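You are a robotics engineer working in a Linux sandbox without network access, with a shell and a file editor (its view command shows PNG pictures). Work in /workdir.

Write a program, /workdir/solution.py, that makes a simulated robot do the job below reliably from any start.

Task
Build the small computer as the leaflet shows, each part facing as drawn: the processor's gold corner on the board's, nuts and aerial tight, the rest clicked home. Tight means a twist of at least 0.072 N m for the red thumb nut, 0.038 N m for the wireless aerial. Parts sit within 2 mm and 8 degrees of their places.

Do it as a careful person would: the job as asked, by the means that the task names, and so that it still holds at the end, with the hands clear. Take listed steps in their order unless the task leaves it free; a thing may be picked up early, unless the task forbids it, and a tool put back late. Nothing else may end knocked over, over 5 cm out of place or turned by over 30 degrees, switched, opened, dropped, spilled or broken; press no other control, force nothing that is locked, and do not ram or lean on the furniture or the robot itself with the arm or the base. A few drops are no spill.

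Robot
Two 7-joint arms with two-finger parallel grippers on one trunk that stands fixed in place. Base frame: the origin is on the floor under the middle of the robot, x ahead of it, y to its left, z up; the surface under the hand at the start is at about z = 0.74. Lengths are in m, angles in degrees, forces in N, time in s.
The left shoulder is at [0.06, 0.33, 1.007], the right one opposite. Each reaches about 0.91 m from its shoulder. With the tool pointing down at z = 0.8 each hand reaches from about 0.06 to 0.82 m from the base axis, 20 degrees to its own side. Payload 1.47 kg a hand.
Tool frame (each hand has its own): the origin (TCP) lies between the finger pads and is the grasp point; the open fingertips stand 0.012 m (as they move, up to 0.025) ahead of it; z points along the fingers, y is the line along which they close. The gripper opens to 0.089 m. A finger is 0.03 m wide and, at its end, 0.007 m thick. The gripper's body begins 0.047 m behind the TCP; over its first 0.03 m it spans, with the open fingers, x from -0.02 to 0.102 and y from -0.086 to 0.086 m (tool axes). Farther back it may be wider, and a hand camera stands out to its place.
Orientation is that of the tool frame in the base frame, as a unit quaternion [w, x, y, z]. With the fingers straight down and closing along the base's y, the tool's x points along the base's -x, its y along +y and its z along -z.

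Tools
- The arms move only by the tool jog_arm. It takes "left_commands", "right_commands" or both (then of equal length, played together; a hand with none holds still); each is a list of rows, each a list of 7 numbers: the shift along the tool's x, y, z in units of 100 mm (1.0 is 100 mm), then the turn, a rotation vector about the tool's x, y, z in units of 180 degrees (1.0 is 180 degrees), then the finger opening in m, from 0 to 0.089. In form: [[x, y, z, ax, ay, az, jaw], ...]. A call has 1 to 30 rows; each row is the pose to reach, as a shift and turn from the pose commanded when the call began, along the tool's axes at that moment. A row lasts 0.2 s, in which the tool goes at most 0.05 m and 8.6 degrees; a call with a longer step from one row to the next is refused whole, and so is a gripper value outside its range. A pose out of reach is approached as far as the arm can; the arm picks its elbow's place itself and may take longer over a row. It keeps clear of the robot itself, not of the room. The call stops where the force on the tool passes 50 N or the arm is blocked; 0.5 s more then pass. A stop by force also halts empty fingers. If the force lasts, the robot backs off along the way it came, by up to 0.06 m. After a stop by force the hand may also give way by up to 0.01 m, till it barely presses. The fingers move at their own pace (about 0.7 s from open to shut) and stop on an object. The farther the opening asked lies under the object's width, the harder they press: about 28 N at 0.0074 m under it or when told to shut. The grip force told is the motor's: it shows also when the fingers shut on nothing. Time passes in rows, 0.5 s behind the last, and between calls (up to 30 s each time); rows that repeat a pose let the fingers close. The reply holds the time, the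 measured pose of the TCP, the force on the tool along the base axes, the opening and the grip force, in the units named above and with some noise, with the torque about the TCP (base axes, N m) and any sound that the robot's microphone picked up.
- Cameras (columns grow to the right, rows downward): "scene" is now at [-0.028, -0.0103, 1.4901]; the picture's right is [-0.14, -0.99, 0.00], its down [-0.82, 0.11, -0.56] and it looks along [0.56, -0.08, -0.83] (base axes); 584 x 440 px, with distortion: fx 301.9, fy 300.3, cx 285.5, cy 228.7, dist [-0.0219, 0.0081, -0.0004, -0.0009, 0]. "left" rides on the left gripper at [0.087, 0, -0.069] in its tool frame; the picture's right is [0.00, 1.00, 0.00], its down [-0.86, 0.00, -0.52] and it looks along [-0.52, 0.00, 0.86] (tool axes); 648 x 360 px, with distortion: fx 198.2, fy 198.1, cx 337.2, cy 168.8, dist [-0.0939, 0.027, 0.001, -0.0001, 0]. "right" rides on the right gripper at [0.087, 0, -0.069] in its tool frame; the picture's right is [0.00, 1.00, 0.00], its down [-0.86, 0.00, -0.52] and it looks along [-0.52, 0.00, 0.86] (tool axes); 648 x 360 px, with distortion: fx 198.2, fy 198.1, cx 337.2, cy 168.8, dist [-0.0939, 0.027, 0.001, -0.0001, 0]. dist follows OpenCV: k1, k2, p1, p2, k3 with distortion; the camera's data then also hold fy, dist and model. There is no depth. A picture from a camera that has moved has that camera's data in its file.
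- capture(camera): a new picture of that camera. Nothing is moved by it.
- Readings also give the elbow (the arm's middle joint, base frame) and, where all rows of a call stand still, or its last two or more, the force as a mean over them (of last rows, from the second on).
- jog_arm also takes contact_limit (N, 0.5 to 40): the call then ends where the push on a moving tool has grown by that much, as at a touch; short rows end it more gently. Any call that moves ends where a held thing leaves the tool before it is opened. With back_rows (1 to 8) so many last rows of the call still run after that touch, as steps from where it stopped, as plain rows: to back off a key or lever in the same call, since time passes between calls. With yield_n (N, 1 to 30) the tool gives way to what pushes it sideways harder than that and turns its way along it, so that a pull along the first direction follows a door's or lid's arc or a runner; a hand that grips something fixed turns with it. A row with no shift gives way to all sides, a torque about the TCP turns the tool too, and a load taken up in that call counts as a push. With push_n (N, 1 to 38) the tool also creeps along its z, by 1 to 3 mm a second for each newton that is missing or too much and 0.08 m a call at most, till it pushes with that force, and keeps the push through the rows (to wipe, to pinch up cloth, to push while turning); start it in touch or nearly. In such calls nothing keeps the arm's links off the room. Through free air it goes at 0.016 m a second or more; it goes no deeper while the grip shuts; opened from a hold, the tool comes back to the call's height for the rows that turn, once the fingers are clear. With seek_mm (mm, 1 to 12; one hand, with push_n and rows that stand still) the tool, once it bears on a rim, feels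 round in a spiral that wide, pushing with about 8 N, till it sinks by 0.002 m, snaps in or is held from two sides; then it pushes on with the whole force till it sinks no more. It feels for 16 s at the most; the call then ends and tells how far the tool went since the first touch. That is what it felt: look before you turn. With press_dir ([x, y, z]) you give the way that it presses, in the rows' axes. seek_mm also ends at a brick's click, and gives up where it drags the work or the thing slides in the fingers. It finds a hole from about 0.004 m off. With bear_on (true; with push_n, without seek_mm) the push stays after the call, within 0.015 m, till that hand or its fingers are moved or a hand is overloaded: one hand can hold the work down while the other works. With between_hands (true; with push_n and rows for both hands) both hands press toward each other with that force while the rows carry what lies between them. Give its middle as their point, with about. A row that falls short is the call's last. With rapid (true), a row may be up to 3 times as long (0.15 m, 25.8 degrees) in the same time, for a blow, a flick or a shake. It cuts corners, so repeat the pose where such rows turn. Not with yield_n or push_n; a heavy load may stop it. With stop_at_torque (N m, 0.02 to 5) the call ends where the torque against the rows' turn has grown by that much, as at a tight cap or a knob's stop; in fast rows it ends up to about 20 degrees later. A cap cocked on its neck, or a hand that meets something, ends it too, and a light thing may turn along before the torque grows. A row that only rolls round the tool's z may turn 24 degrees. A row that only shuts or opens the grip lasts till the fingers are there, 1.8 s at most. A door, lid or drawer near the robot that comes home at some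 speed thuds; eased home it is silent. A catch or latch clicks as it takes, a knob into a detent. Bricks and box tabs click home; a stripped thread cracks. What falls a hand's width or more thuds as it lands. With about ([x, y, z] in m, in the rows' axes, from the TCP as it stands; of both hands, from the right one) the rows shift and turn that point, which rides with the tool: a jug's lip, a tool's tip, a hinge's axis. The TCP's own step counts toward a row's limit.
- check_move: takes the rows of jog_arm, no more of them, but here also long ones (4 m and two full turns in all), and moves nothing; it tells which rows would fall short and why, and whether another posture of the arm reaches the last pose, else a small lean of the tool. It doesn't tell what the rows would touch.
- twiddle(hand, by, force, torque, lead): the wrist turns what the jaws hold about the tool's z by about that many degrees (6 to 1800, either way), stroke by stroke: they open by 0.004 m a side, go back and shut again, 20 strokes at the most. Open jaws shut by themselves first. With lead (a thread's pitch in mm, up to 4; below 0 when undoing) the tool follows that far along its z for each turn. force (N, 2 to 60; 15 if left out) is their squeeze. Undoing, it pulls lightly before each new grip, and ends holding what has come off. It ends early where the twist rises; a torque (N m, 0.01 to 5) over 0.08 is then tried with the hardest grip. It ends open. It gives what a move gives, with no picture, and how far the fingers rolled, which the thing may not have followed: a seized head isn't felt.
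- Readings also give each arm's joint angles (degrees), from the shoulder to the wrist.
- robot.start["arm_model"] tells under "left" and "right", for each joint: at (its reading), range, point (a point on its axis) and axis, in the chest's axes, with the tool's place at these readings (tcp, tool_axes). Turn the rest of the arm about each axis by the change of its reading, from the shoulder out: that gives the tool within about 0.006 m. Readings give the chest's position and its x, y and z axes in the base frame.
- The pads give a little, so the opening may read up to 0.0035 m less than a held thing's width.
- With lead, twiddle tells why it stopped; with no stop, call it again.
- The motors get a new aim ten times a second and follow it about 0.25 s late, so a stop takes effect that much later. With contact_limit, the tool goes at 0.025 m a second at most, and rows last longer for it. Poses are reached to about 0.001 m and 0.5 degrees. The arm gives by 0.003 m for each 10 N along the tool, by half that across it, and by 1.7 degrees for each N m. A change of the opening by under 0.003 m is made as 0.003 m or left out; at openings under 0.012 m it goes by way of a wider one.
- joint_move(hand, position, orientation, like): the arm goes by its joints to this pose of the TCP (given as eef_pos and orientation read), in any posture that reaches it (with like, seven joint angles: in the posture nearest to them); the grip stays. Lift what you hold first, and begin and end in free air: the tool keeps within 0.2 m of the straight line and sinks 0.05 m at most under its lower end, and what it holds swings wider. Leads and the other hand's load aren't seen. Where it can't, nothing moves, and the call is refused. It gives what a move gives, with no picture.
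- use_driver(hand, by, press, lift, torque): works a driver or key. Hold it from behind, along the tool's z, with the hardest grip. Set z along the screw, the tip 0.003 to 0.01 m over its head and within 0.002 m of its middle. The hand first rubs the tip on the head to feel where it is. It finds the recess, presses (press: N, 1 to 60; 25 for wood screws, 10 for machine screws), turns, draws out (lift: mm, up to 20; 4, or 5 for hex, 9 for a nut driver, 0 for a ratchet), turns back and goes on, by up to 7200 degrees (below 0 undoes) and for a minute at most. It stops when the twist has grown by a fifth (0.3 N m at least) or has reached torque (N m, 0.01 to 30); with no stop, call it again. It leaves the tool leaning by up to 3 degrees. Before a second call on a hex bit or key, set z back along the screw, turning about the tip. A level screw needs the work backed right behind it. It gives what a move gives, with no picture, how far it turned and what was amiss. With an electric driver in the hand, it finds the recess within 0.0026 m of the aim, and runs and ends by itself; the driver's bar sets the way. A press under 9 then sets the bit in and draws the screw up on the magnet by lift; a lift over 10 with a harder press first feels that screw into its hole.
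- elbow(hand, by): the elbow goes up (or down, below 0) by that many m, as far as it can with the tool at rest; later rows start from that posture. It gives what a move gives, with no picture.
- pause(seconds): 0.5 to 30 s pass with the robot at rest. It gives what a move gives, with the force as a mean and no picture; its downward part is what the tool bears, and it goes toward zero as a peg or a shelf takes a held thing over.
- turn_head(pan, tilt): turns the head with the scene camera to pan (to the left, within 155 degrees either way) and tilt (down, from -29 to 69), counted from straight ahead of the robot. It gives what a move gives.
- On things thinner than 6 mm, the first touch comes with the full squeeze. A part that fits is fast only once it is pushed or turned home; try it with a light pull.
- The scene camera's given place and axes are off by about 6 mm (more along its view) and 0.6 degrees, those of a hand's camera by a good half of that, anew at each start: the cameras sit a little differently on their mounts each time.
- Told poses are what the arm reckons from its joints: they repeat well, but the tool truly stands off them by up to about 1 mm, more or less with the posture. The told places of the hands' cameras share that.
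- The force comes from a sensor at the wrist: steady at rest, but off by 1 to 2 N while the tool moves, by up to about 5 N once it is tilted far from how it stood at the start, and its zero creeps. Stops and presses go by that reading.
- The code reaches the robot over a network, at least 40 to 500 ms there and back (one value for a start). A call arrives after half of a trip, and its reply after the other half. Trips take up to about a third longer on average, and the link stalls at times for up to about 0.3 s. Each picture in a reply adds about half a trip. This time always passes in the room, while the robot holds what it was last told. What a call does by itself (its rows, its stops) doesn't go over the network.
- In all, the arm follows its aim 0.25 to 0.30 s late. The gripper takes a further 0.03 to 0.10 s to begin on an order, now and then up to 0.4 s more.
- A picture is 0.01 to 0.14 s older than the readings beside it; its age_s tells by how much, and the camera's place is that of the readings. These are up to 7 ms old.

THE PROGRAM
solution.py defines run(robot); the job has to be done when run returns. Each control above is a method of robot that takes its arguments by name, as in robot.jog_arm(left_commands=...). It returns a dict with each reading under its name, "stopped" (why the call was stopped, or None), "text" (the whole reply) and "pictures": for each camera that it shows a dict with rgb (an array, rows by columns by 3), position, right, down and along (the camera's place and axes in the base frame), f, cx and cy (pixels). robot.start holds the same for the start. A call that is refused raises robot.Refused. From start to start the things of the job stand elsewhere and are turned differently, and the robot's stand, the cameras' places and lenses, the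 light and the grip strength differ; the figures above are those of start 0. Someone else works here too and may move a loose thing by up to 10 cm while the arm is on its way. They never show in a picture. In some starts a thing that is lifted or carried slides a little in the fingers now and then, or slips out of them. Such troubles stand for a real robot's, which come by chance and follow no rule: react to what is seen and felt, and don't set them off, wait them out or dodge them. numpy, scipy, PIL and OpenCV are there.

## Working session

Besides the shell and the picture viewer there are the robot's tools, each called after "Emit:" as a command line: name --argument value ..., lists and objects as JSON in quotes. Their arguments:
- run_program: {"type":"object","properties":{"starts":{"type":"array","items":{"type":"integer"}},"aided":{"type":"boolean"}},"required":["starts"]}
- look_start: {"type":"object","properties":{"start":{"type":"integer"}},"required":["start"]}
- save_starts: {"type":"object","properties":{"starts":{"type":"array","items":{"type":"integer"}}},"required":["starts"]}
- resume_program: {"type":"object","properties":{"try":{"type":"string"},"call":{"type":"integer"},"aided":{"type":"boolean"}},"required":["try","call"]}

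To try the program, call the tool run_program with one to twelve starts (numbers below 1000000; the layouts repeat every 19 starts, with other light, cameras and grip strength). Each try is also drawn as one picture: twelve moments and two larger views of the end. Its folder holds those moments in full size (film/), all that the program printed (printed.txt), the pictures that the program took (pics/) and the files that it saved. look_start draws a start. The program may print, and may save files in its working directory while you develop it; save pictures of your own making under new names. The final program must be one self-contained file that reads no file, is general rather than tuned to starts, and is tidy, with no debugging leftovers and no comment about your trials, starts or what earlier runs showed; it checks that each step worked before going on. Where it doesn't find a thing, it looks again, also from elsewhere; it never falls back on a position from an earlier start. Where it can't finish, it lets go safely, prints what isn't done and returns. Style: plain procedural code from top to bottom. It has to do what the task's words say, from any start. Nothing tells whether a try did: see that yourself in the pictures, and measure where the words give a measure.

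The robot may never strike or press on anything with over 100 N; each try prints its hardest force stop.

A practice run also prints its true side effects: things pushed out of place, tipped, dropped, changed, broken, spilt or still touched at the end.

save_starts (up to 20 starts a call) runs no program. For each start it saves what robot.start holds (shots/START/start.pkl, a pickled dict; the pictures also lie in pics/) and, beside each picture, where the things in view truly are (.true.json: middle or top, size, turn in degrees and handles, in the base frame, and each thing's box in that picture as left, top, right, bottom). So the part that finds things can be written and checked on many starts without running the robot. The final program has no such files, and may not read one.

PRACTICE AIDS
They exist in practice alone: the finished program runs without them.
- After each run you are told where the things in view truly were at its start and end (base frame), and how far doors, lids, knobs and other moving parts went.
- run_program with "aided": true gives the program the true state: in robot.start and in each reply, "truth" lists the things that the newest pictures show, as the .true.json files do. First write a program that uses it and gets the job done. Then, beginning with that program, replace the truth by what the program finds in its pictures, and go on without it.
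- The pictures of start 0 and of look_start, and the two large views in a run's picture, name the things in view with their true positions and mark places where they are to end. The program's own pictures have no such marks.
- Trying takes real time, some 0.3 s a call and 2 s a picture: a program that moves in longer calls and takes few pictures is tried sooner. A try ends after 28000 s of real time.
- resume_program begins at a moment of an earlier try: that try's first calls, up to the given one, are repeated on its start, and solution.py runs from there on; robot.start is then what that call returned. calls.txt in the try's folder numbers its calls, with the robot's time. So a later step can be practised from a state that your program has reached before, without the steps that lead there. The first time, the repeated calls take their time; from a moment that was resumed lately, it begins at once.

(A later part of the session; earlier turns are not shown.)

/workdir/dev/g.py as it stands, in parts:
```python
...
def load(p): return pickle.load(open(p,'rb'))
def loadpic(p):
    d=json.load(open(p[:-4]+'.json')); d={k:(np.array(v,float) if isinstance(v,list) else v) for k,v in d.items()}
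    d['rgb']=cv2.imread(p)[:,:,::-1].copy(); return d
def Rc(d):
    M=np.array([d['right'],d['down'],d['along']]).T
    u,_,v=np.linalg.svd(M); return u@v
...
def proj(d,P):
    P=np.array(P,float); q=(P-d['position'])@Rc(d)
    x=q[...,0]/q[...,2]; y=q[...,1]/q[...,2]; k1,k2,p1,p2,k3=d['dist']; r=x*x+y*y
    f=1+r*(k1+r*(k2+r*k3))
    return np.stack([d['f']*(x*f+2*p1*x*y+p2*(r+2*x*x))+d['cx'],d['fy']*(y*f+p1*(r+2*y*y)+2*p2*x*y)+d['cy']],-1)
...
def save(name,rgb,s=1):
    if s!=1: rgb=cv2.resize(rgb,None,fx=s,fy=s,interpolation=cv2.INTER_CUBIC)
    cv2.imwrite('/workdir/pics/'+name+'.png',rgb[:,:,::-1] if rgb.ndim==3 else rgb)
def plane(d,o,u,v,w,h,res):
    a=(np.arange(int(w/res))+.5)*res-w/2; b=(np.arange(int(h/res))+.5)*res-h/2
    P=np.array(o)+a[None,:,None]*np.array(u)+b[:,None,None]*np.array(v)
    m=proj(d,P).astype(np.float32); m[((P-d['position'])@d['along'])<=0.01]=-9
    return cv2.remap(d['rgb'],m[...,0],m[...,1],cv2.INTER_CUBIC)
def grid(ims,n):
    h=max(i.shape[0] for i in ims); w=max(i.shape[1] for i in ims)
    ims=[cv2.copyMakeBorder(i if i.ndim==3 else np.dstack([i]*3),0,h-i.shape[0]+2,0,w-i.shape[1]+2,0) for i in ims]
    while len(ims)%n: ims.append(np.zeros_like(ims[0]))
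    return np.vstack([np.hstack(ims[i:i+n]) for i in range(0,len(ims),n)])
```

Emit:
run_program --starts '[3]' --aided true

```text
start 3: the program ran to its end; ended at 213 s after 143 calls; force stops 0; side effects: none; picture: runs/007_start3/film.png
truly, at the start (base frame, m): open computer frame middle [0.397, -0.014, 0.757], turned -90.0 degrees; blue mainboard middle [0.432, 0.23, 0.781], turned -90.0 degrees; new processor middle [0.272, -0.205, 0.756], turned -90.0 degrees; black spacer middle [0.561, 0.177, 0.747], turned -7.0 degrees; black spacer middle [0.55, 0.265, 0.747], turned -28.0 degrees; black spacer middle [0.212, 0.322, 0.747], turned -24.0 degrees; black spacer middle [0.359, 0.326, 0.747], turned 170.0 degrees; red thumb nut middle [0.228, 0.139, 0.746], turned 35.0 degrees; red thumb nut middle [0.536, 0.09, 0.746], turned 162.0 degrees; red thumb nut middle [0.255, -0.001, 0.746], turned 160.0 degrees; red thumb nut middle [0.197, 0.095, 0.746], turned -98.0 degrees; short memory module middle [0.363, -0.235, 0.761], turned -90.0 degrees; short memory module middle [0.409, -0.235, 0.761], turned -90.0 degrees; finned heat sink middle [0.26, -0.366, 0.757], turned -69.0 degrees; small cooling fan middle [0.344, -0.505, 0.747], turned 76.0 degrees; yellow power module middle [0.475, -0.215, 0.764], turned -90.0 degrees
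truly, at the end (base frame, m): open computer frame middle [0.397, -0.014, 0.757], turned -90.0 degrees; blue mainboard middle [0.434, 0.229, 0.781], turned -89.0 degrees; new processor middle [0.272, -0.205, 0.756], turned -90.0 degrees; black spacer middle [0.561, 0.177, 0.747], turned -7.0 degrees; black spacer middle [0.55, 0.265, 0.747], turned -28.0 degrees; black spacer middle [0.212, 0.322, 0.747], turned -24.0 degrees; black spacer middle [0.359, 0.326, 0.747], turned 170.0 degrees; red thumb nut middle [0.228, 0.139, 0.746], turned 35.0 degrees; red thumb nut middle [0.536, 0.09, 0.746], turned 162.0 degrees; red thumb nut middle [0.255, -0.001, 0.746], turned 160.0 degrees; red thumb nut middle [0.197, 0.095, 0.746], turned -98.0 degrees; short memory module middle [0.363, -0.235, 0.761], turned -90.0 degrees; short memory module middle [0.409, -0.235, 0.761], turned -90.0 degrees; finned heat sink middle [0.26, -0.366, 0.757], turned -69.0 degrees; small cooling fan middle [0.344, -0.505, 0.747], turned 76.0 degrees; yellow power module middle [0.475, -0.215, 0.764], turned -90.0 degrees
cpu 0 -30 [ 0.292 -0.205  0.802] 0.0012
cpu 0 0 [ 0.273 -0.205  0.798] 0.001
cpu -90 15 [ 0.272 -0.195  0.797] 0.0007
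cpu -180 15 [ 0.282 -0.205  0.797] 0.0005
cpu -270 15 [ 0.272 -0.215  0.797] 0.0007
sink -250 -30 [ 0.254 -0.349  0.82 ] 0.0012
sink -250 15 [ 0.269 -0.39   0.817] 0.0008
sink -160 15 [ 0.284 -0.357  0.817] 0.0003
sink -70 15 [ 0.251 -0.342  0.817] 0.0005
sink 0 0 [ 0.248 -0.366  0.822] 0.001
fan -10 -30 [ 0.364 -0.528  0.795] 0.0006
fan -10 10 [ 0.33  -0.523  0.798] 0.0008
gpu 0 -30 [ 0.269 -0.095  0.805] 0.0011
gpu 0 15 [ 0.224 -0.095  0.802] 0.0009
gpu -90 15 [ 0.25  -0.069  0.802] 0.0007
gpu -180 15 [ 0.276 -0.095  0.802] 0.0005
gpu -270 15 [ 0.25  -0.121  0.802] 0.0006
nut -270 -30 [0.255 0.023 0.771] 0.0012
nut -270 20 [ 0.255 -0.001  0.781] 0.001
nut -180 0 [ 0.245 -0.     0.78 ] 0.0008
nut -90 0 [ 0.255 -0.01   0.78 ] 0.0008
stud -90 -30 [0.32  0.065 0.791] 0.0008
stud -90 20 [0.32  0.089 0.801] 0.0009
stud -180 20 [0.321 0.088 0.801] 0.0004
stud -270 20 [0.32  0.087 0.801] 0.0003
ram -180 -30 [ 0.342 -0.235  0.805] 0.0012
ram -180 10 [ 0.369 -0.235  0.811] 0.0006
ram -90 20 [ 0.363 -0.222  0.809] 0.0006
ram 0 20 [ 0.35  -0.235  0.809] 0.0004
post 0 20 [ 0.457 -0.115  0.799] 0.0007
post -90 20 [ 0.47  -0.106  0.796] 0.001
power -90 20 [ 0.475 -0.193  0.819] 0.0005
dock -90 -30 [ 0.355 -0.136  0.81 ] 0.0006
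dock -180 -30 [ 0.334 -0.115  0.81 ] 0.0004
board -90 -30 [0.385 0.208 0.805] 0.0003
board -180 -20 [0.373 0.23  0.823] 0.0203
board -90 -30 [0.445 0.208 0.805] 0.0012
board -180 -20 [0.433 0.23  0.823] 0.0204
board -90 -30 [0.432 0.143 0.81 ] 0.0009
board -180 -20 [0.42  0.165 0.828] 0.0075
board -90 -30 [0.432 0.268 0.805] 0.133
board -180 -20 [0.42  0.29  0.823] 0.1338
```

```bash
cd /workdir/dev; ls ../runs/007_start3/*.pkl | xargs -n1 basename | tr '\n' ' '; python3 -c "
from g import *
a=[load(p) for p in sorted(glob.glob('../runs/007_start3/snap*'))]
gm=lambda im:(255*(im/255.)**0.6).astype(np.uint8)
def c(d,w=110,h=75,s=3):
    x=int(d['cx']);y=int(d['cy']+22); return cv2.resize(gm(d['rgb'][y-h:y+h,x-w:x+w][::-1,::-1].copy()),None,fx=s,fy=s,interpolation=cv2.INTER_CUBIC)
save('a',grid([c(a[i],80) for i in range(12)],4))
save('b',grid([c(a[i],105) for i in [12,13,14,15,16,25,26,27,28]],3))
save('c',grid([c(a[i],40,40,6) for i in [17,18,19,20,21,22,23,24,29,30]]+[c(a[i],80,80,3) for i in [31,32]],4))
"
```

```text
snap_000_cpu.pkl snap_001_cpu.pkl snap_002_cpu.pkl snap_003_cpu.pkl snap_004_cpu.pkl snap_005_sink.pkl snap_006_sink.pkl snap_007_sink.pkl snap_008_sink.pkl snap_009_sink.pkl snap_010_fan.pkl snap_011_fan.pkl snap_012_gpu.pkl snap_013_gpu.pkl snap_014_gpu.pkl snap_015_gpu.pkl snap_016_gpu.pkl snap_017_nut.pkl snap_018_nut.pkl snap_019_nut.pkl snap_020_nut.pkl snap_021_stud.pkl snap_022_stud.pkl snap_023_stud.pkl snap_024_stud.pkl snap_025_ram.pkl snap_026_ram.pkl snap_027_ram.pkl snap_028_ram.pkl snap_029_post.pkl snap_030_post.pkl snap_031_power.pkl snap_032_dock.pkl snap_033_dock.pkl snap_034_board.pkl snap_035_board.pkl snap_036_board.pkl snap_037_board.pkl snap_038_board.pkl snap_039_board.pkl snap_040_board.pkl snap_041_board.pkl snap_042_grip.pkl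 snap_043_grip.pkl snap_044_grip.pkl snap_045_grip.pkl snap_046_grip.pkl snap_047_grip.pkl snap_048_jaw.pkl snap_049_jaw.pkl snap_050_jaw.pkl snap_051_jaw.pkl snap_052_jaw.pkl snap_053_jaw.pkl snap_054_jaw.pkl 
```

View /workdir/pics/a.png

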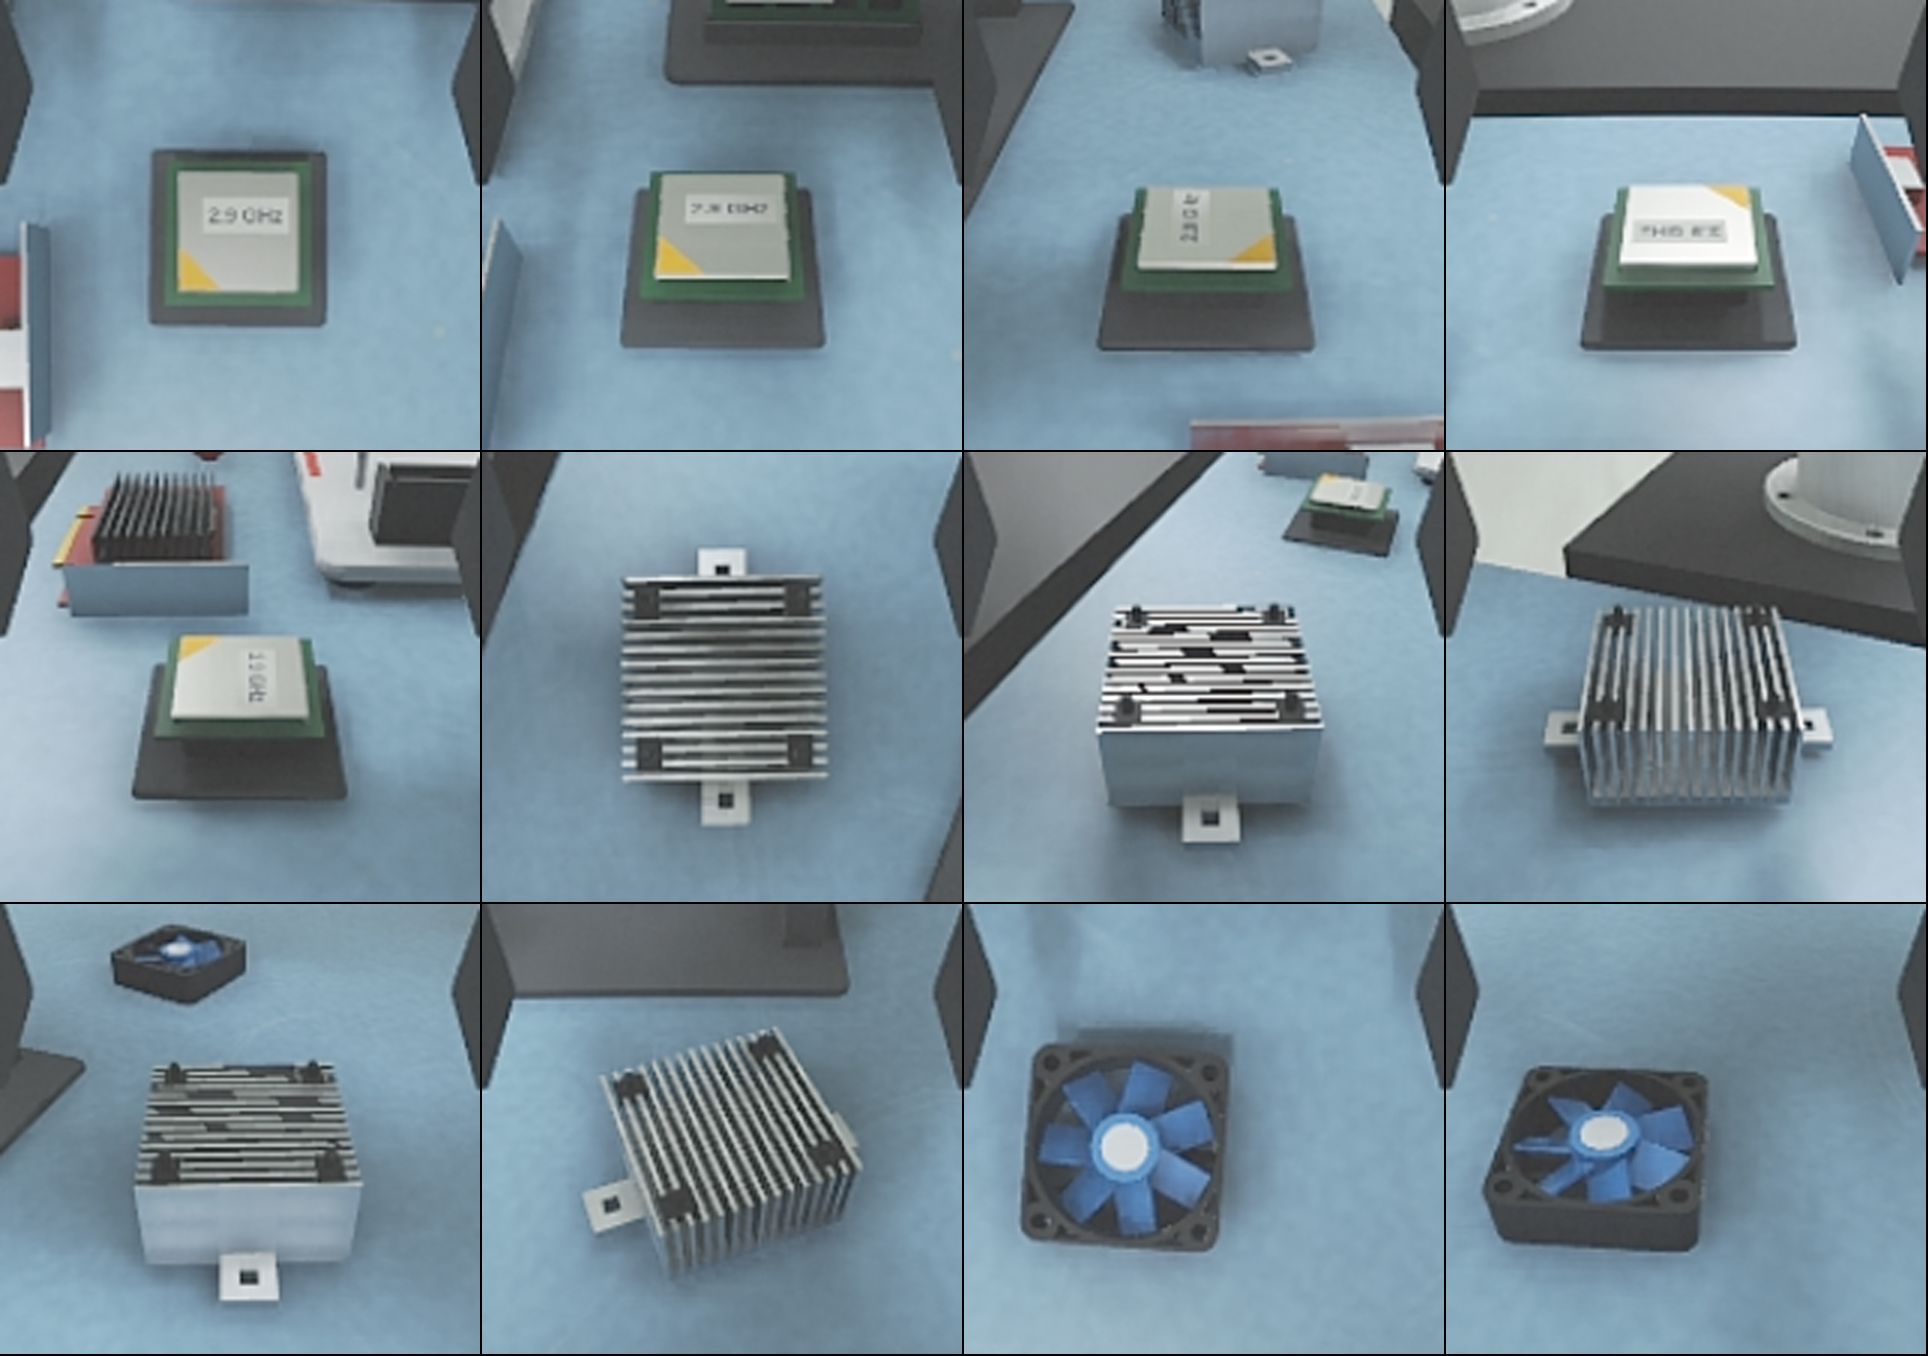

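View /workdir/pics/b.png

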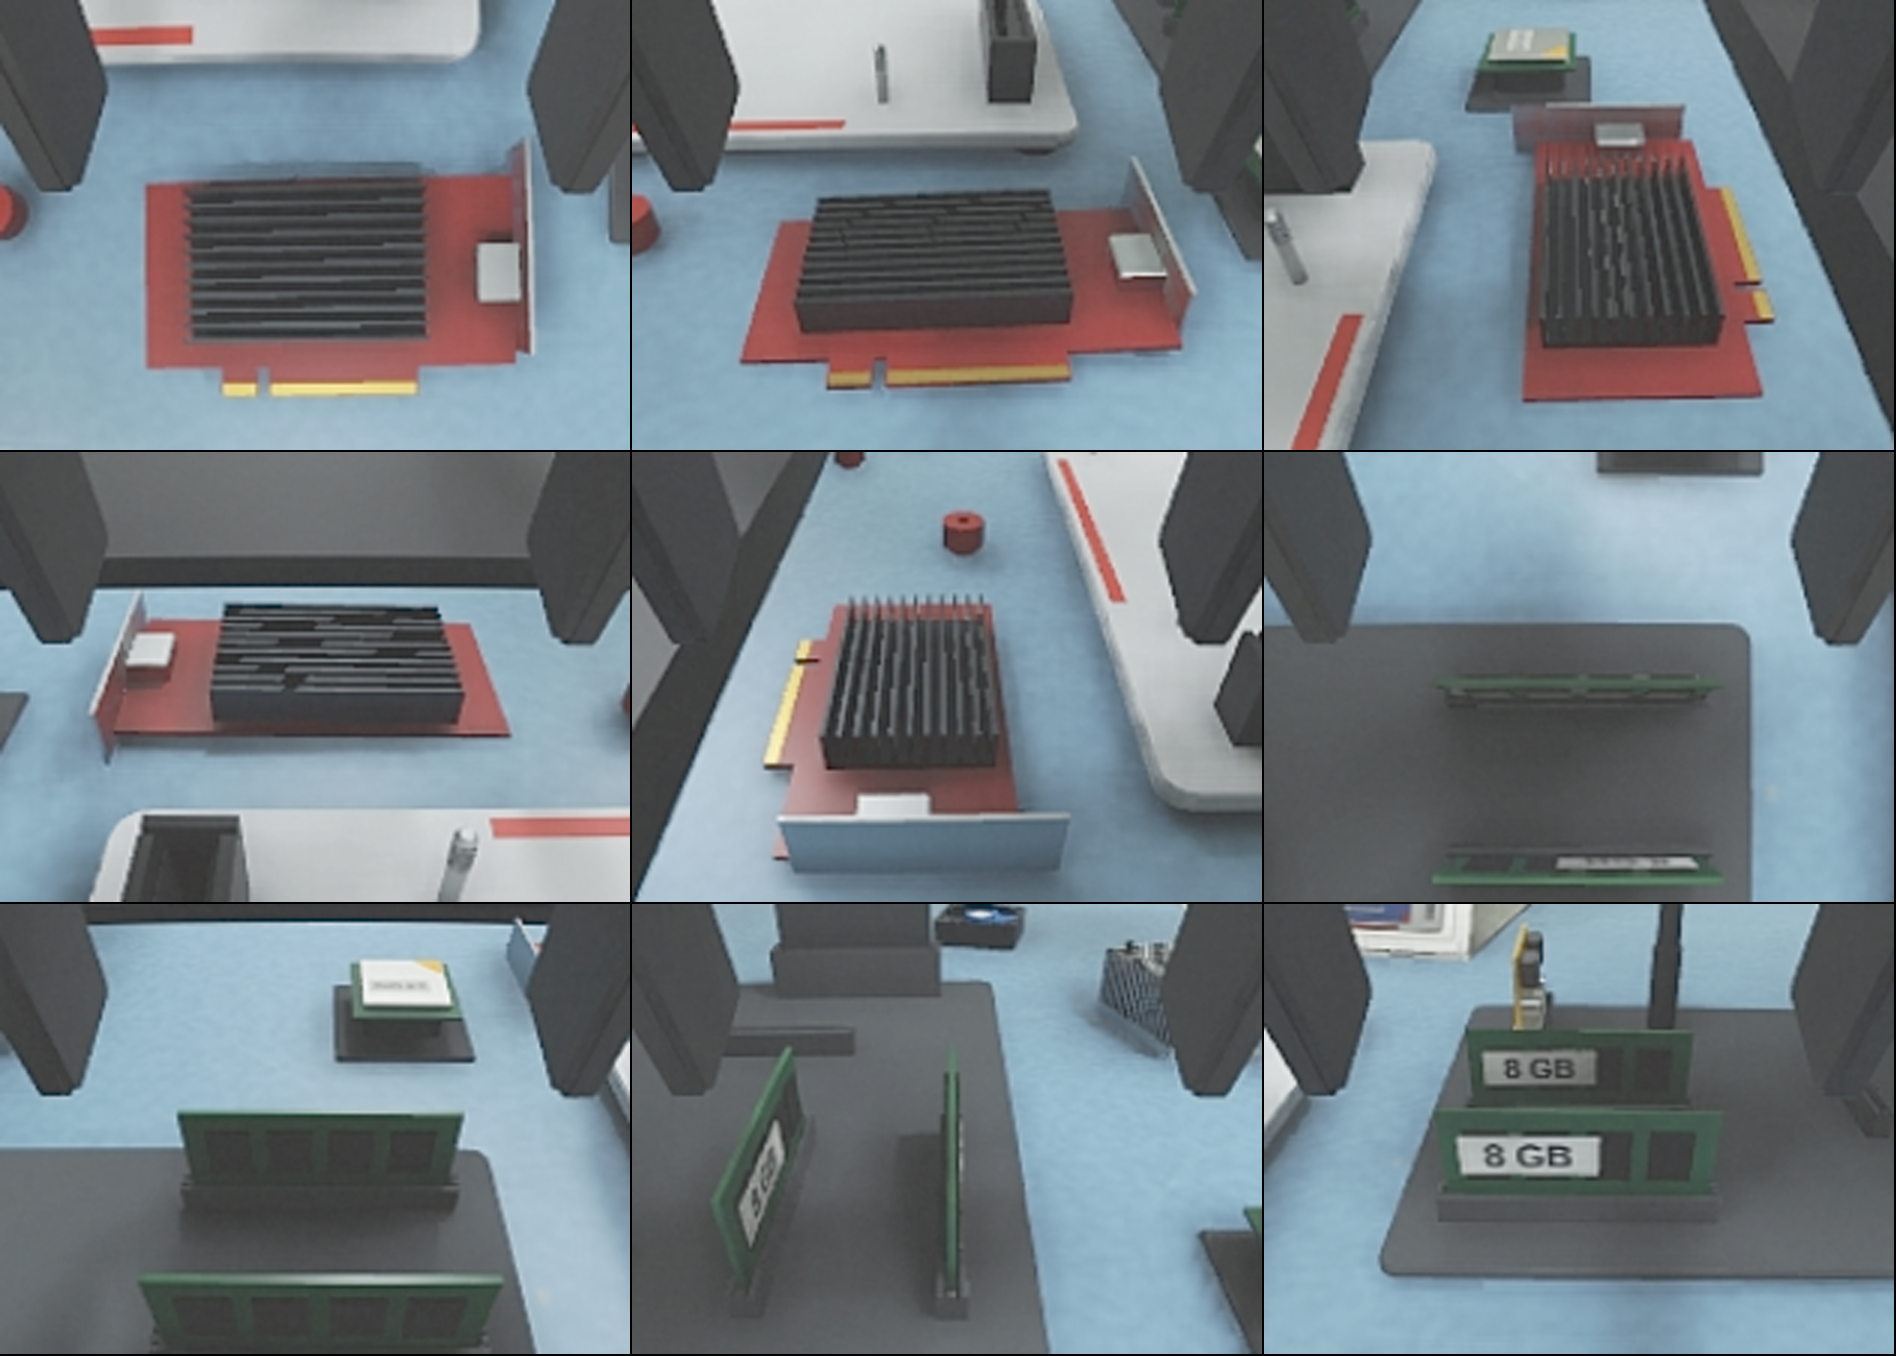

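View /workdir/pics/c.png

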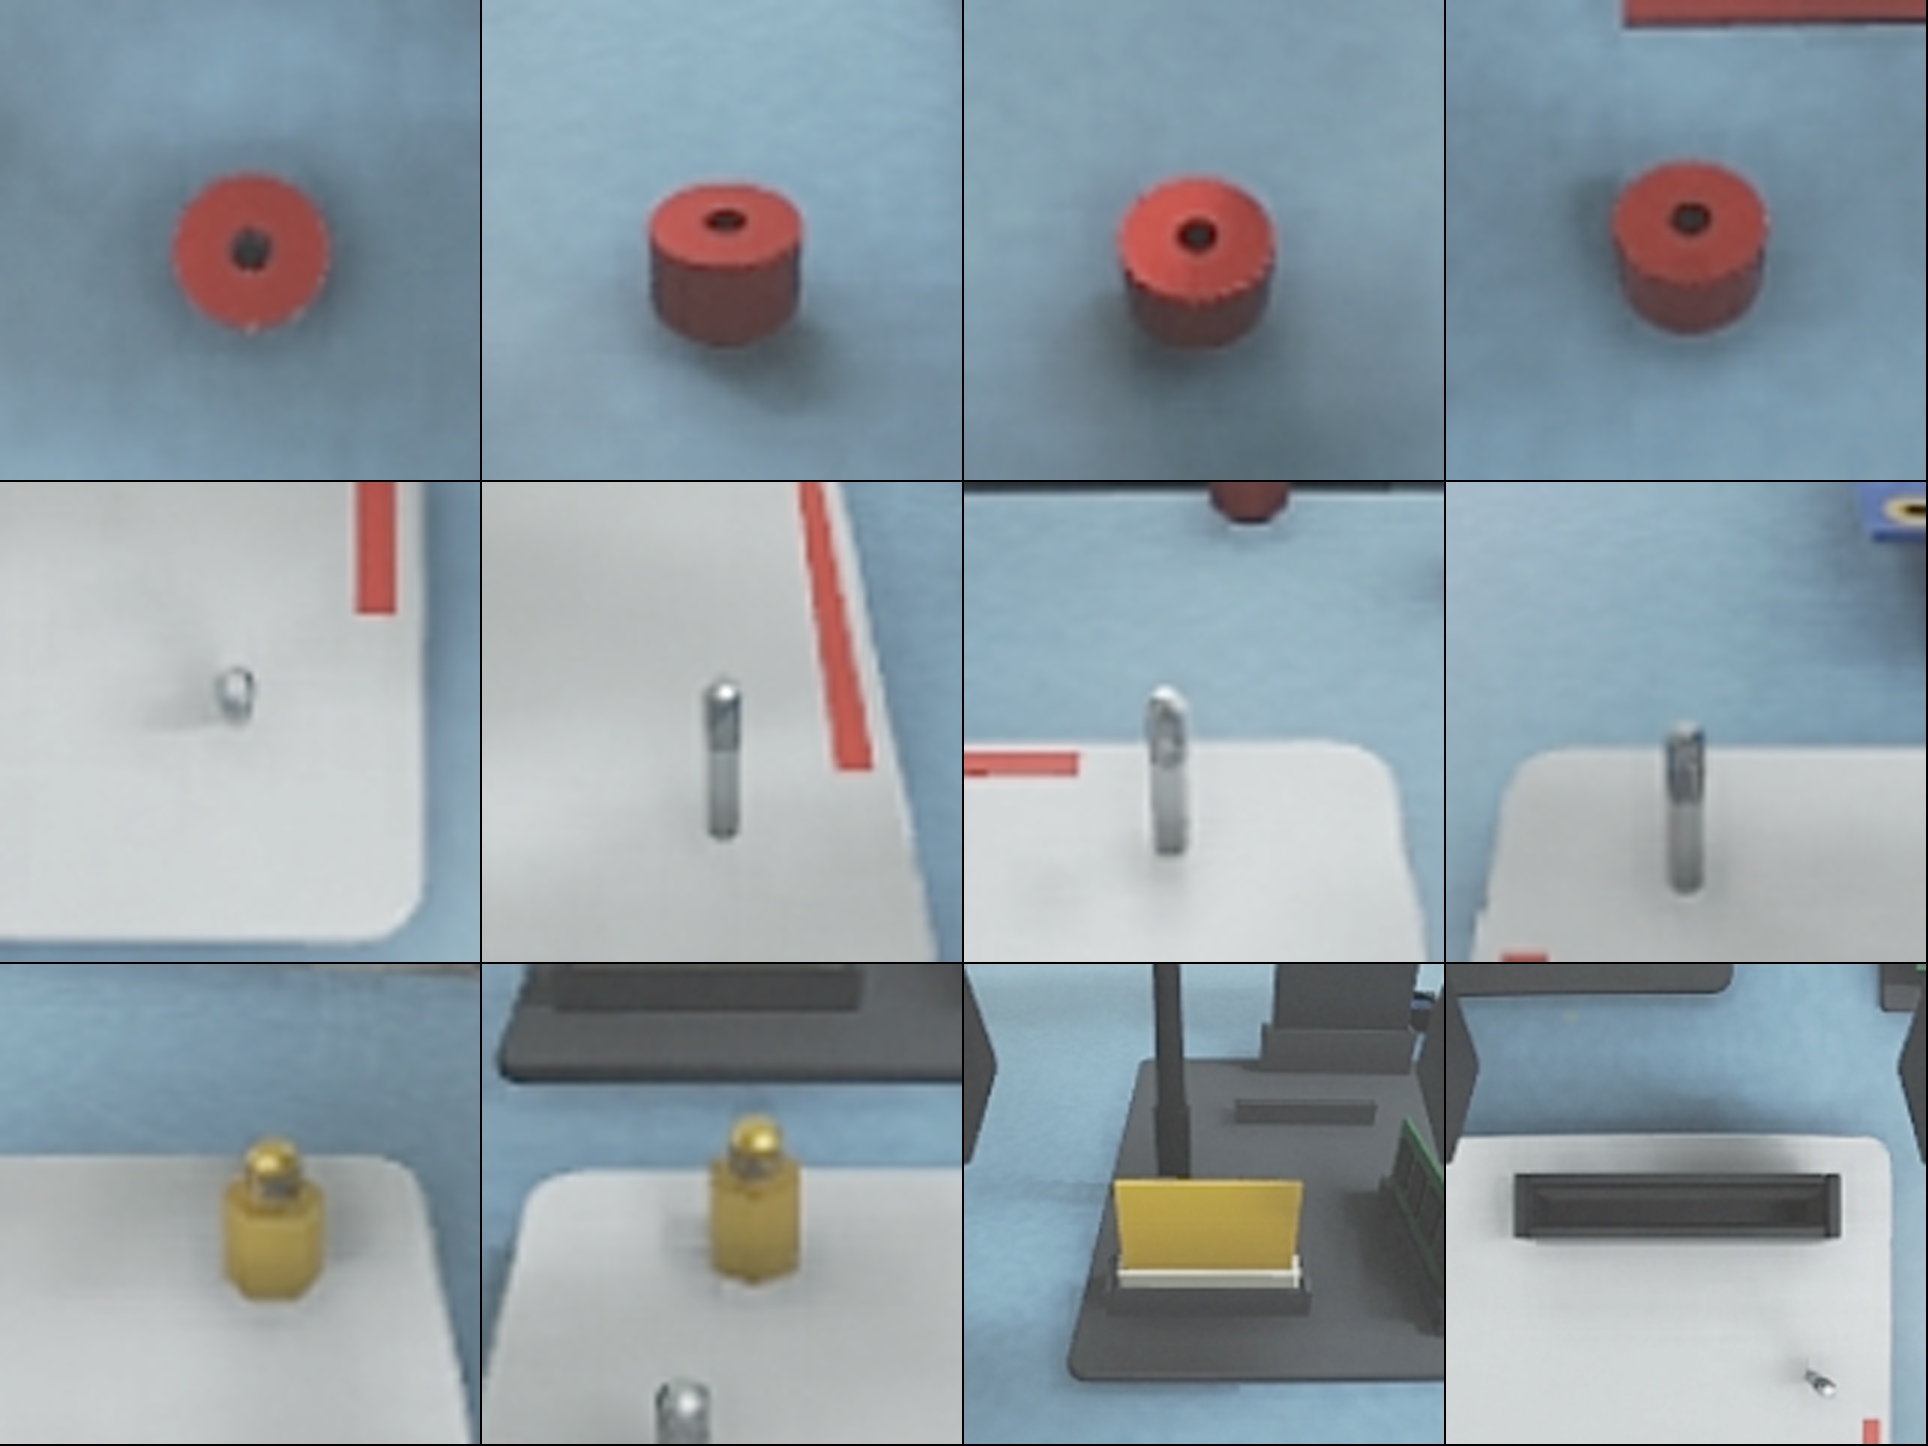

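```bash
cd /workdir/dev; python3 -c "
from g import *
a=[load(p) for p in sorted(glob.glob('../runs/007_start3/snap*'))]
gm=lambda im:(255*(im/255.)**0.6).astype(np.uint8)
def c(d,w=110,h=75,s=3):
    x=int(d['cx']);y=int(d['cy']+22); return cv2.resize(gm(d['rgb'][y-h:y+h,x-w:x+w][::-1,::-1].copy()),None,fx=s,fy=s,interpolation=cv2.INTER_CUBIC)
save('a',grid([gm(a[i]['rgb'][::-1,::-1].copy()) for i in [42,43,44,45,46,47,48,50,51,52,53,54]],3))
save('b',grid([c(a[i],80,60,5) for i in [34,36,38,39]],2))
"
```

```text
(no output)
```

View /workdir/pics/a.png

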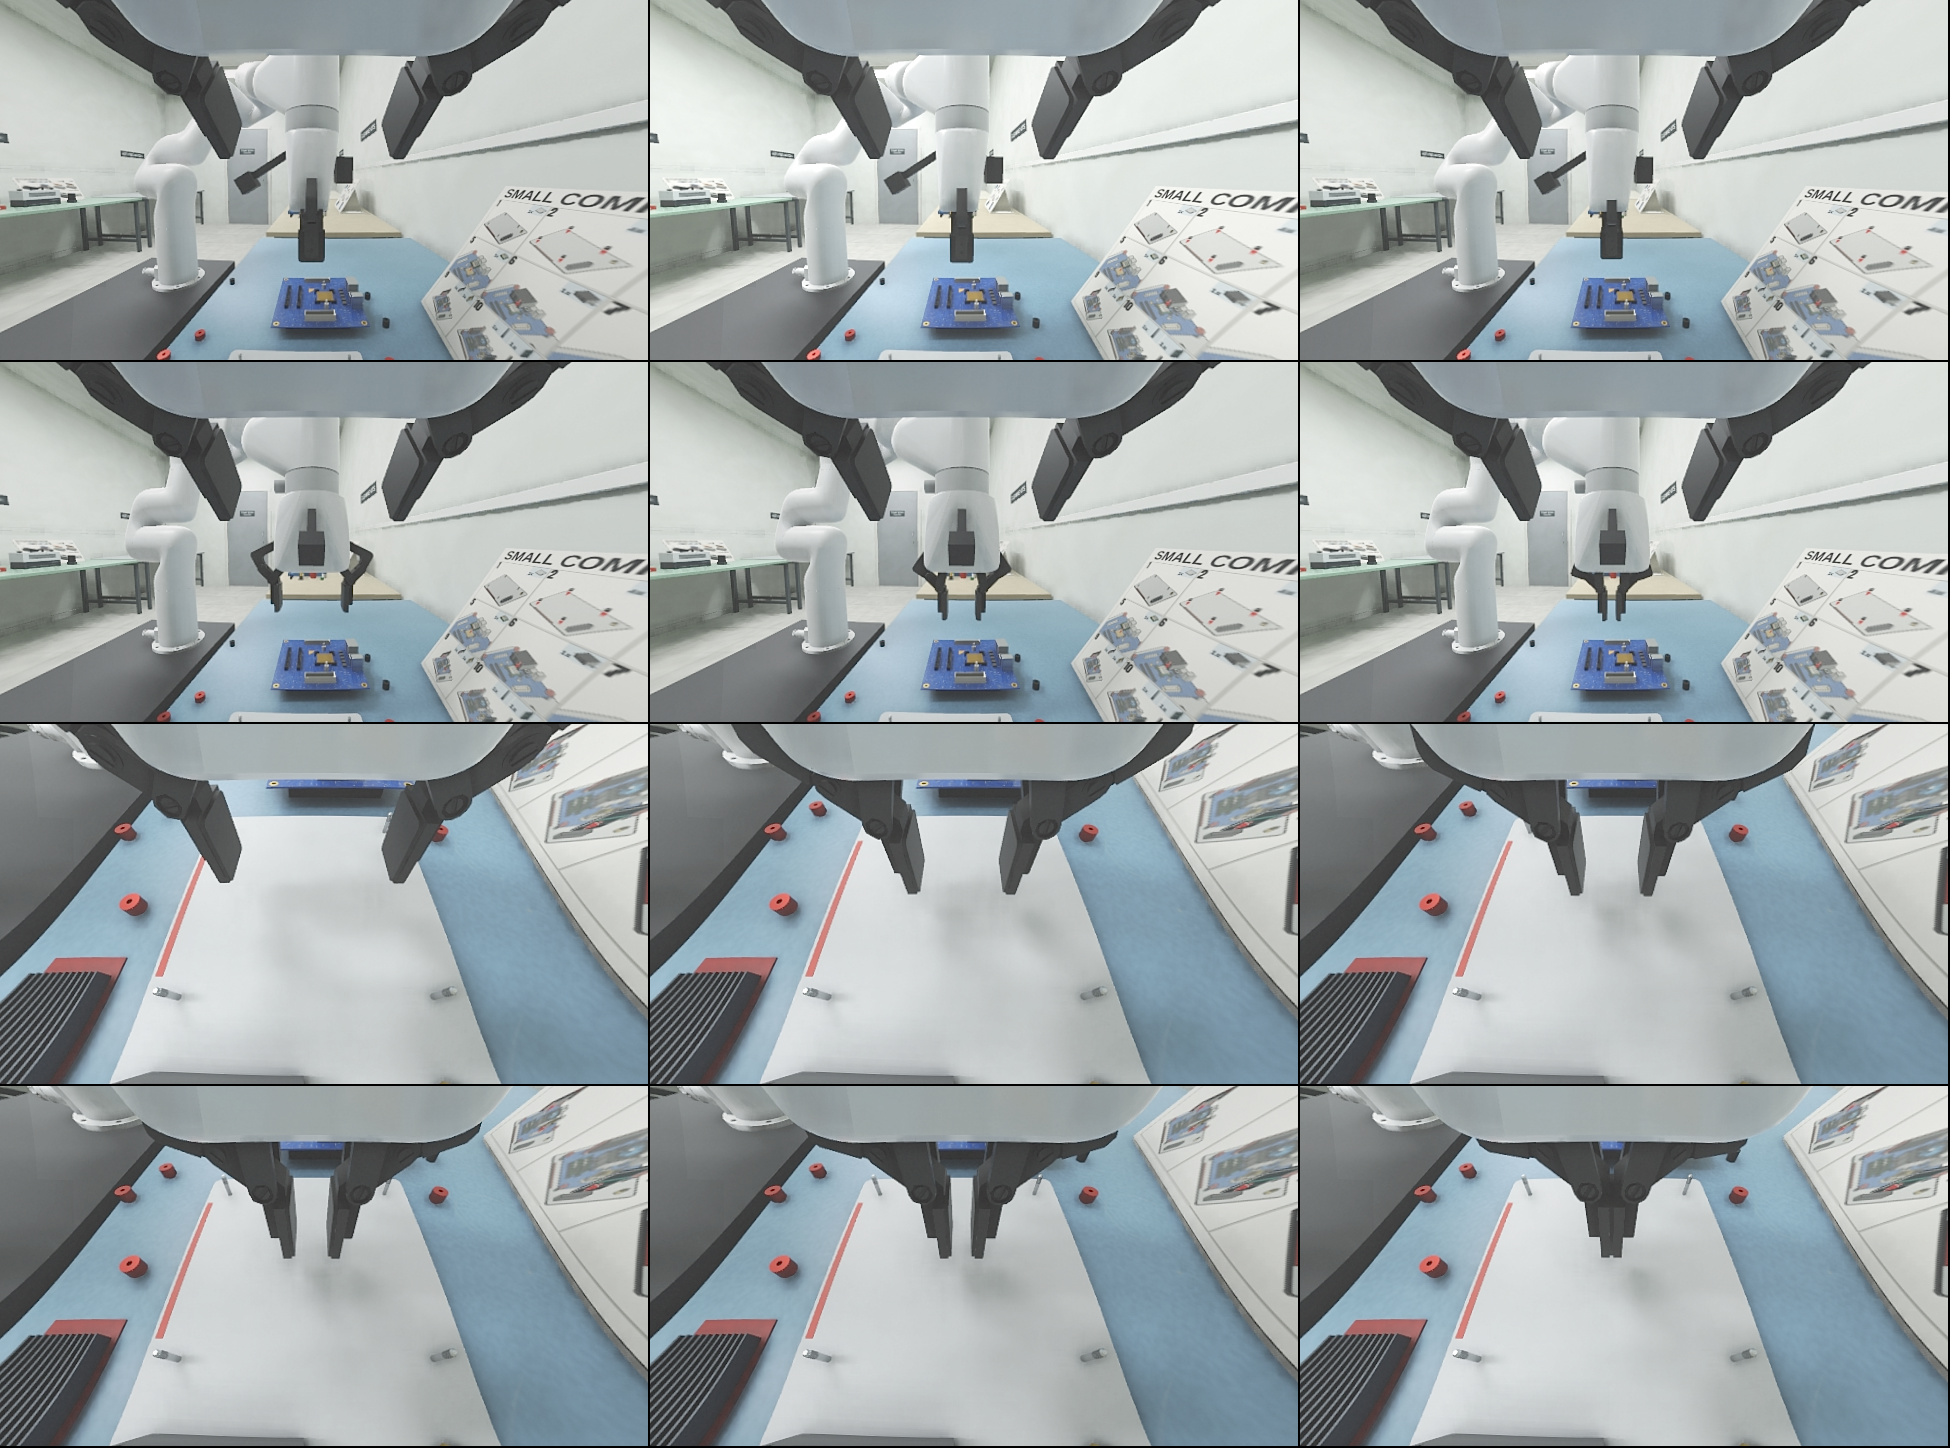

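View /workdir/pics/b.png

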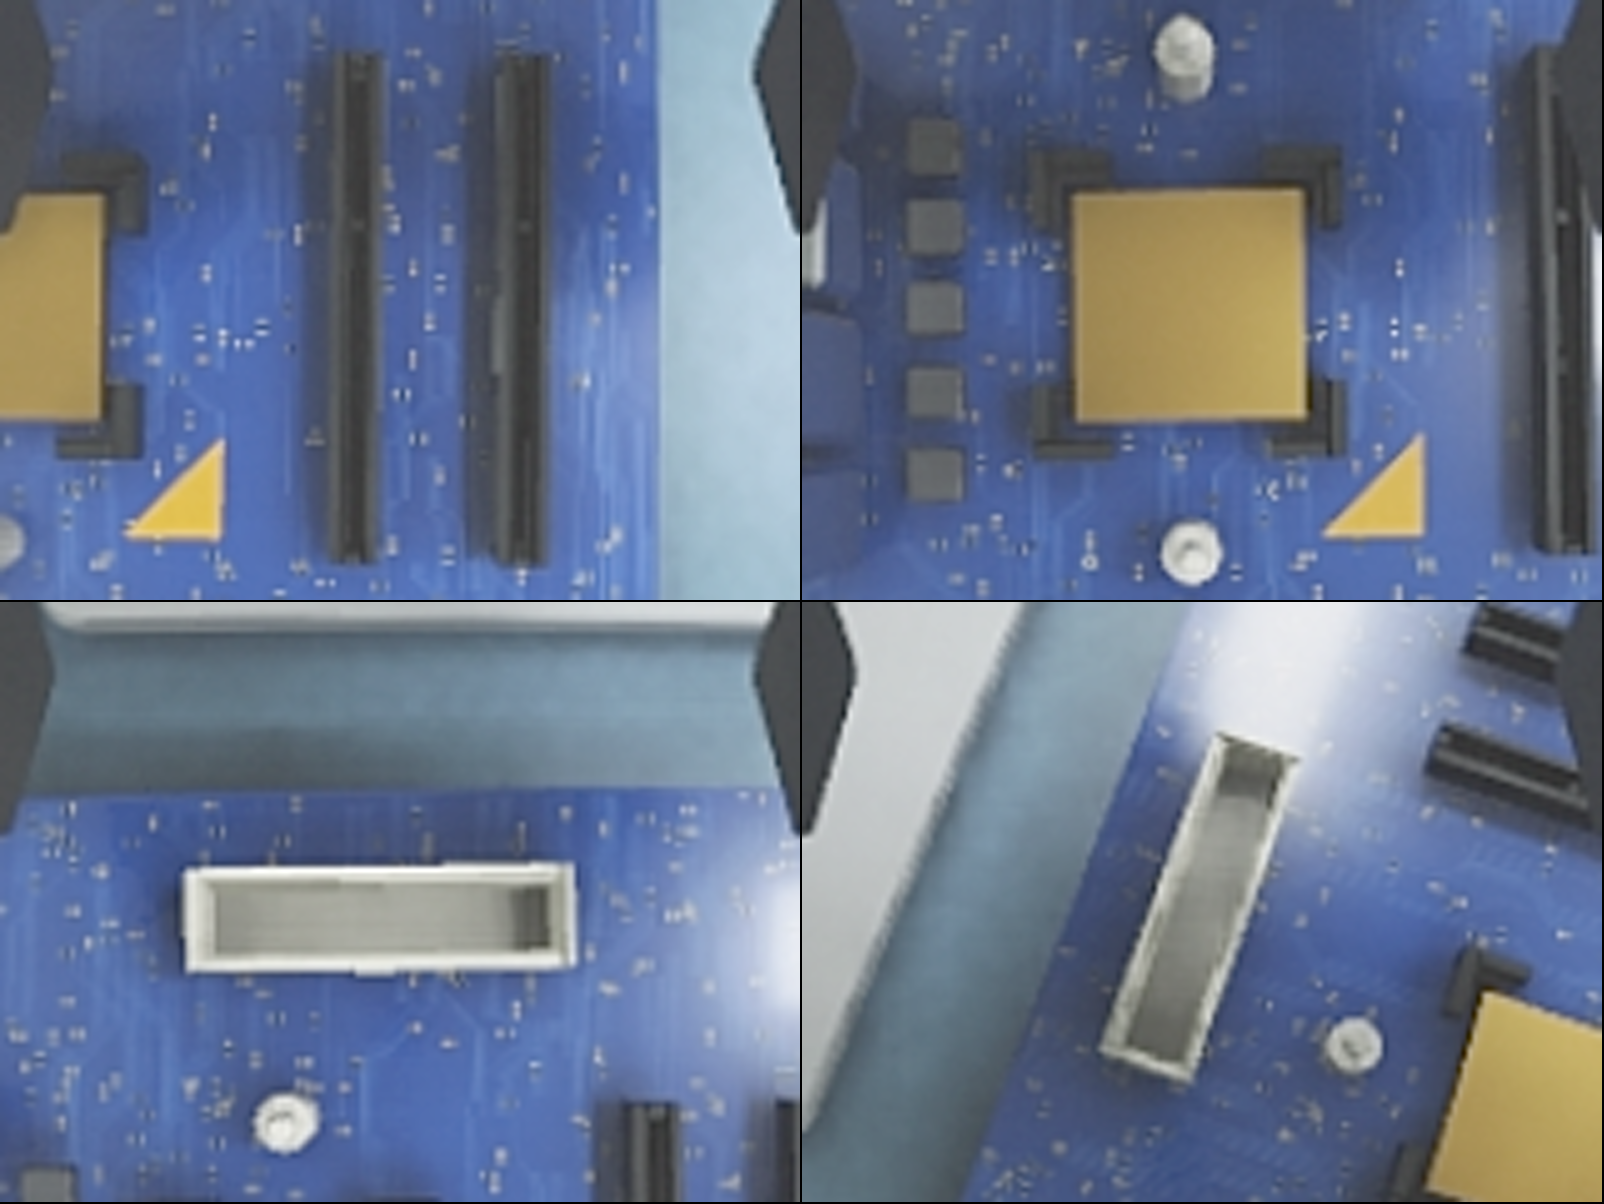

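```bash
cd /workdir/dev; cat > cal0.py <<'E'
from g import *
from scipy.optimize import least_squares
a=[load(p) for p in sorted(glob.glob('../runs/005_start3/snap*board*'))]
def corr(d,x):
    e=dict(d); R=Rc(d); e['position']=d['position']+R@x[:3]/1000; R=R@Rot.from_rotvec(x[3:6],degrees=True).as_matrix()
    e['right'],e['down'],e['along']=R.T
    if len(x)>6: e['f']=d['f']+x[6]; e['fy']=d['fy']+x[6]; e['cx']=d['cx']+x[7]; e['cy']=d['cy']+x[8]
    return e
if __name__=='__main__':
  P=np.array([[0.432+sx*0.077,0.23+sy*0.077,0.7666] for sx in(-1,1) for sy in(-1,1)]+[[0.4165,0.2585,0.7666]])
  x=np.zeros(6)
  for it in range(2):
    obs=[];ims=[]
    for i,d in enumerate(a):
        for j,p in enumerate(P):
            e=corr(d,x); im=plane(e,p,[1,0,0],[0,-1,0],0.03,0.03,0.00025); f=im.astype(float); m=((f[...,0]-f[...,2])>5).astype(np.uint8)
            cs,_=cv2.findContours(m,cv2.RETR_EXTERNAL,cv2.CHAIN_APPROX_NONE); cs=[c for c in cs if cv2.contourArea(c)>800 and c.min()>0 and c.max()<119]
            ims.append(im)
            if len(cs)!=1: continue
            M=cv2.moments(cs[0]); A=M['m00']
            if j<4 and A/np.pi/cv2.minEnclosingCircle(cs[0])[1]**2<0.8: continue
            q=p+np.array([M['m10']/A-59.5,-(M['m01']/A-59.5),0])*0.00025; obs.append((i,j,proj(e,q))); im[:4,:4]=255
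    def res(v): return np.concatenate([proj(corr(a[i],v[15:]),P[j]+v[3*j:3*j+3]/1000)-uv for i,j,uv in obs])
    s=least_squares(res,np.r_[np.zeros(15),x],loss='soft_l1',f_scale=0.5); x=s.x[15:]
    print(len(obs),x.round(2),res(s.x).std()); print((P*1000+s.x[:15].reshape(5,3)).round(2))
    s2=least_squares(res,np.r_[s.x,0,0,0],loss='soft_l1',f_scale=0.5); print(s2.x[15:].round(2),res(s2.x).std())
  save('a',grid(ims,10))
E
python3 cal0.py; python3 -c "
from g import *
for i in range(8):
  for c in ['left','right']:
    d=loadpic(f'../shots/{i}/pics/000_{c}.png'); print(i,c,d['f'],d['fy'],d['cx'],d['cy'],d['dist'],d['age_s'])
"
```

```text
50 [ 1.29  3.21 -4.82  0.24  0.12  0.06] 0.18998440782556797
[[353.63 154.28 767.92]
 [354.48 308.89 768.37]
 [508.24 153.59 767.53]
 [508.95 307.89 768.48]
 [416.58 260.46 768.22]]
[ 0.99  3.06 -3.83  0.4  -0.01  0.03 -0.72 -0.79 -0.68] 0.18258404124931152
51 [ 1.28  3.09 -4.77  0.22  0.12  0.07] 0.19277189160602806
[[353.62 154.29 767.85]
 [354.52 308.91 768.32]
 [508.22 153.57 767.44]
 [509.07 307.99 768.02]
 [416.6  260.47 768.15]]
[ 1.01  2.87 -3.72  0.42 -0.    0.04 -0.8  -0.75 -0.91] 0.18551096196186176
0 left 198.2 198.1 337.2 168.8 [-0.0939  0.027   0.001  -0.0001  0.    ] 0.034
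0 right 198.2 198.1 337.2 168.8 [-0.0939  0.027   0.001  -0.0001  0.    ] 0.031
1 left 198.2 198.1 337.2 168.8 [-0.0939  0.027   0.001  -0.0001  0.    ] 0.023
1 right 198.2 198.1 337.2 168.8 [-0.0939  0.027   0.001  -0.0001  0.    ] 0.051
2 left 198.2 198.1 337.2 168.8 [-0.0939  0.027   0.001  -0.0001  0.    ] 0.03
2 right 198.2 198.1 337.2 168.8 [-0.0939  0.027   0.001  -0.0001  0.    ] 0.015
3 left 198.2 198.1 337.2 168.8 [-0.0939  0.027   0.001  -0.0001  0.    ] 0.017
3 right 198.2 198.1 337.2 168.8 [-0.0939  0.027   0.001  -0.0001  0.    ] 0.041
4 left 198.2 198.1 337.2 168.8 [-0.0939  0.027   0.001  -0.0001  0.    ] 0.037
4 right 198.2 198.1 337.2 168.8 [-0.0939  0.027   0.001  -0.0001  0.    ] 0.017
5 left 198.2 198.1 337.2 168.8 [-0.0939  0.027   0.001  -0.0001  0.    ] 0.023
5 right 198.2 198.1 337.2 168.8 [-0.0939  0.027   0.001  -0.0001  0.    ] 0.048
6 left 198.2 198.1 337.2 168.8 [-0.0939  0.027   0.001  -0.0001  0.    ] 0.041
6 right 198.2 198.1 337.2 168.8 [-0.0939  0.027   0.001  -0.0001  0.    ] 0.046
7 left 198.2 198.1 337.2 168.8 [-0.0939  0.027   0.001  -0.0001  0.    ] 0.042
7 right 198.2 198.1 337.2 168.8 [-0.0939  0.027   0.001  -0.0001  0.    ] 0.042
```

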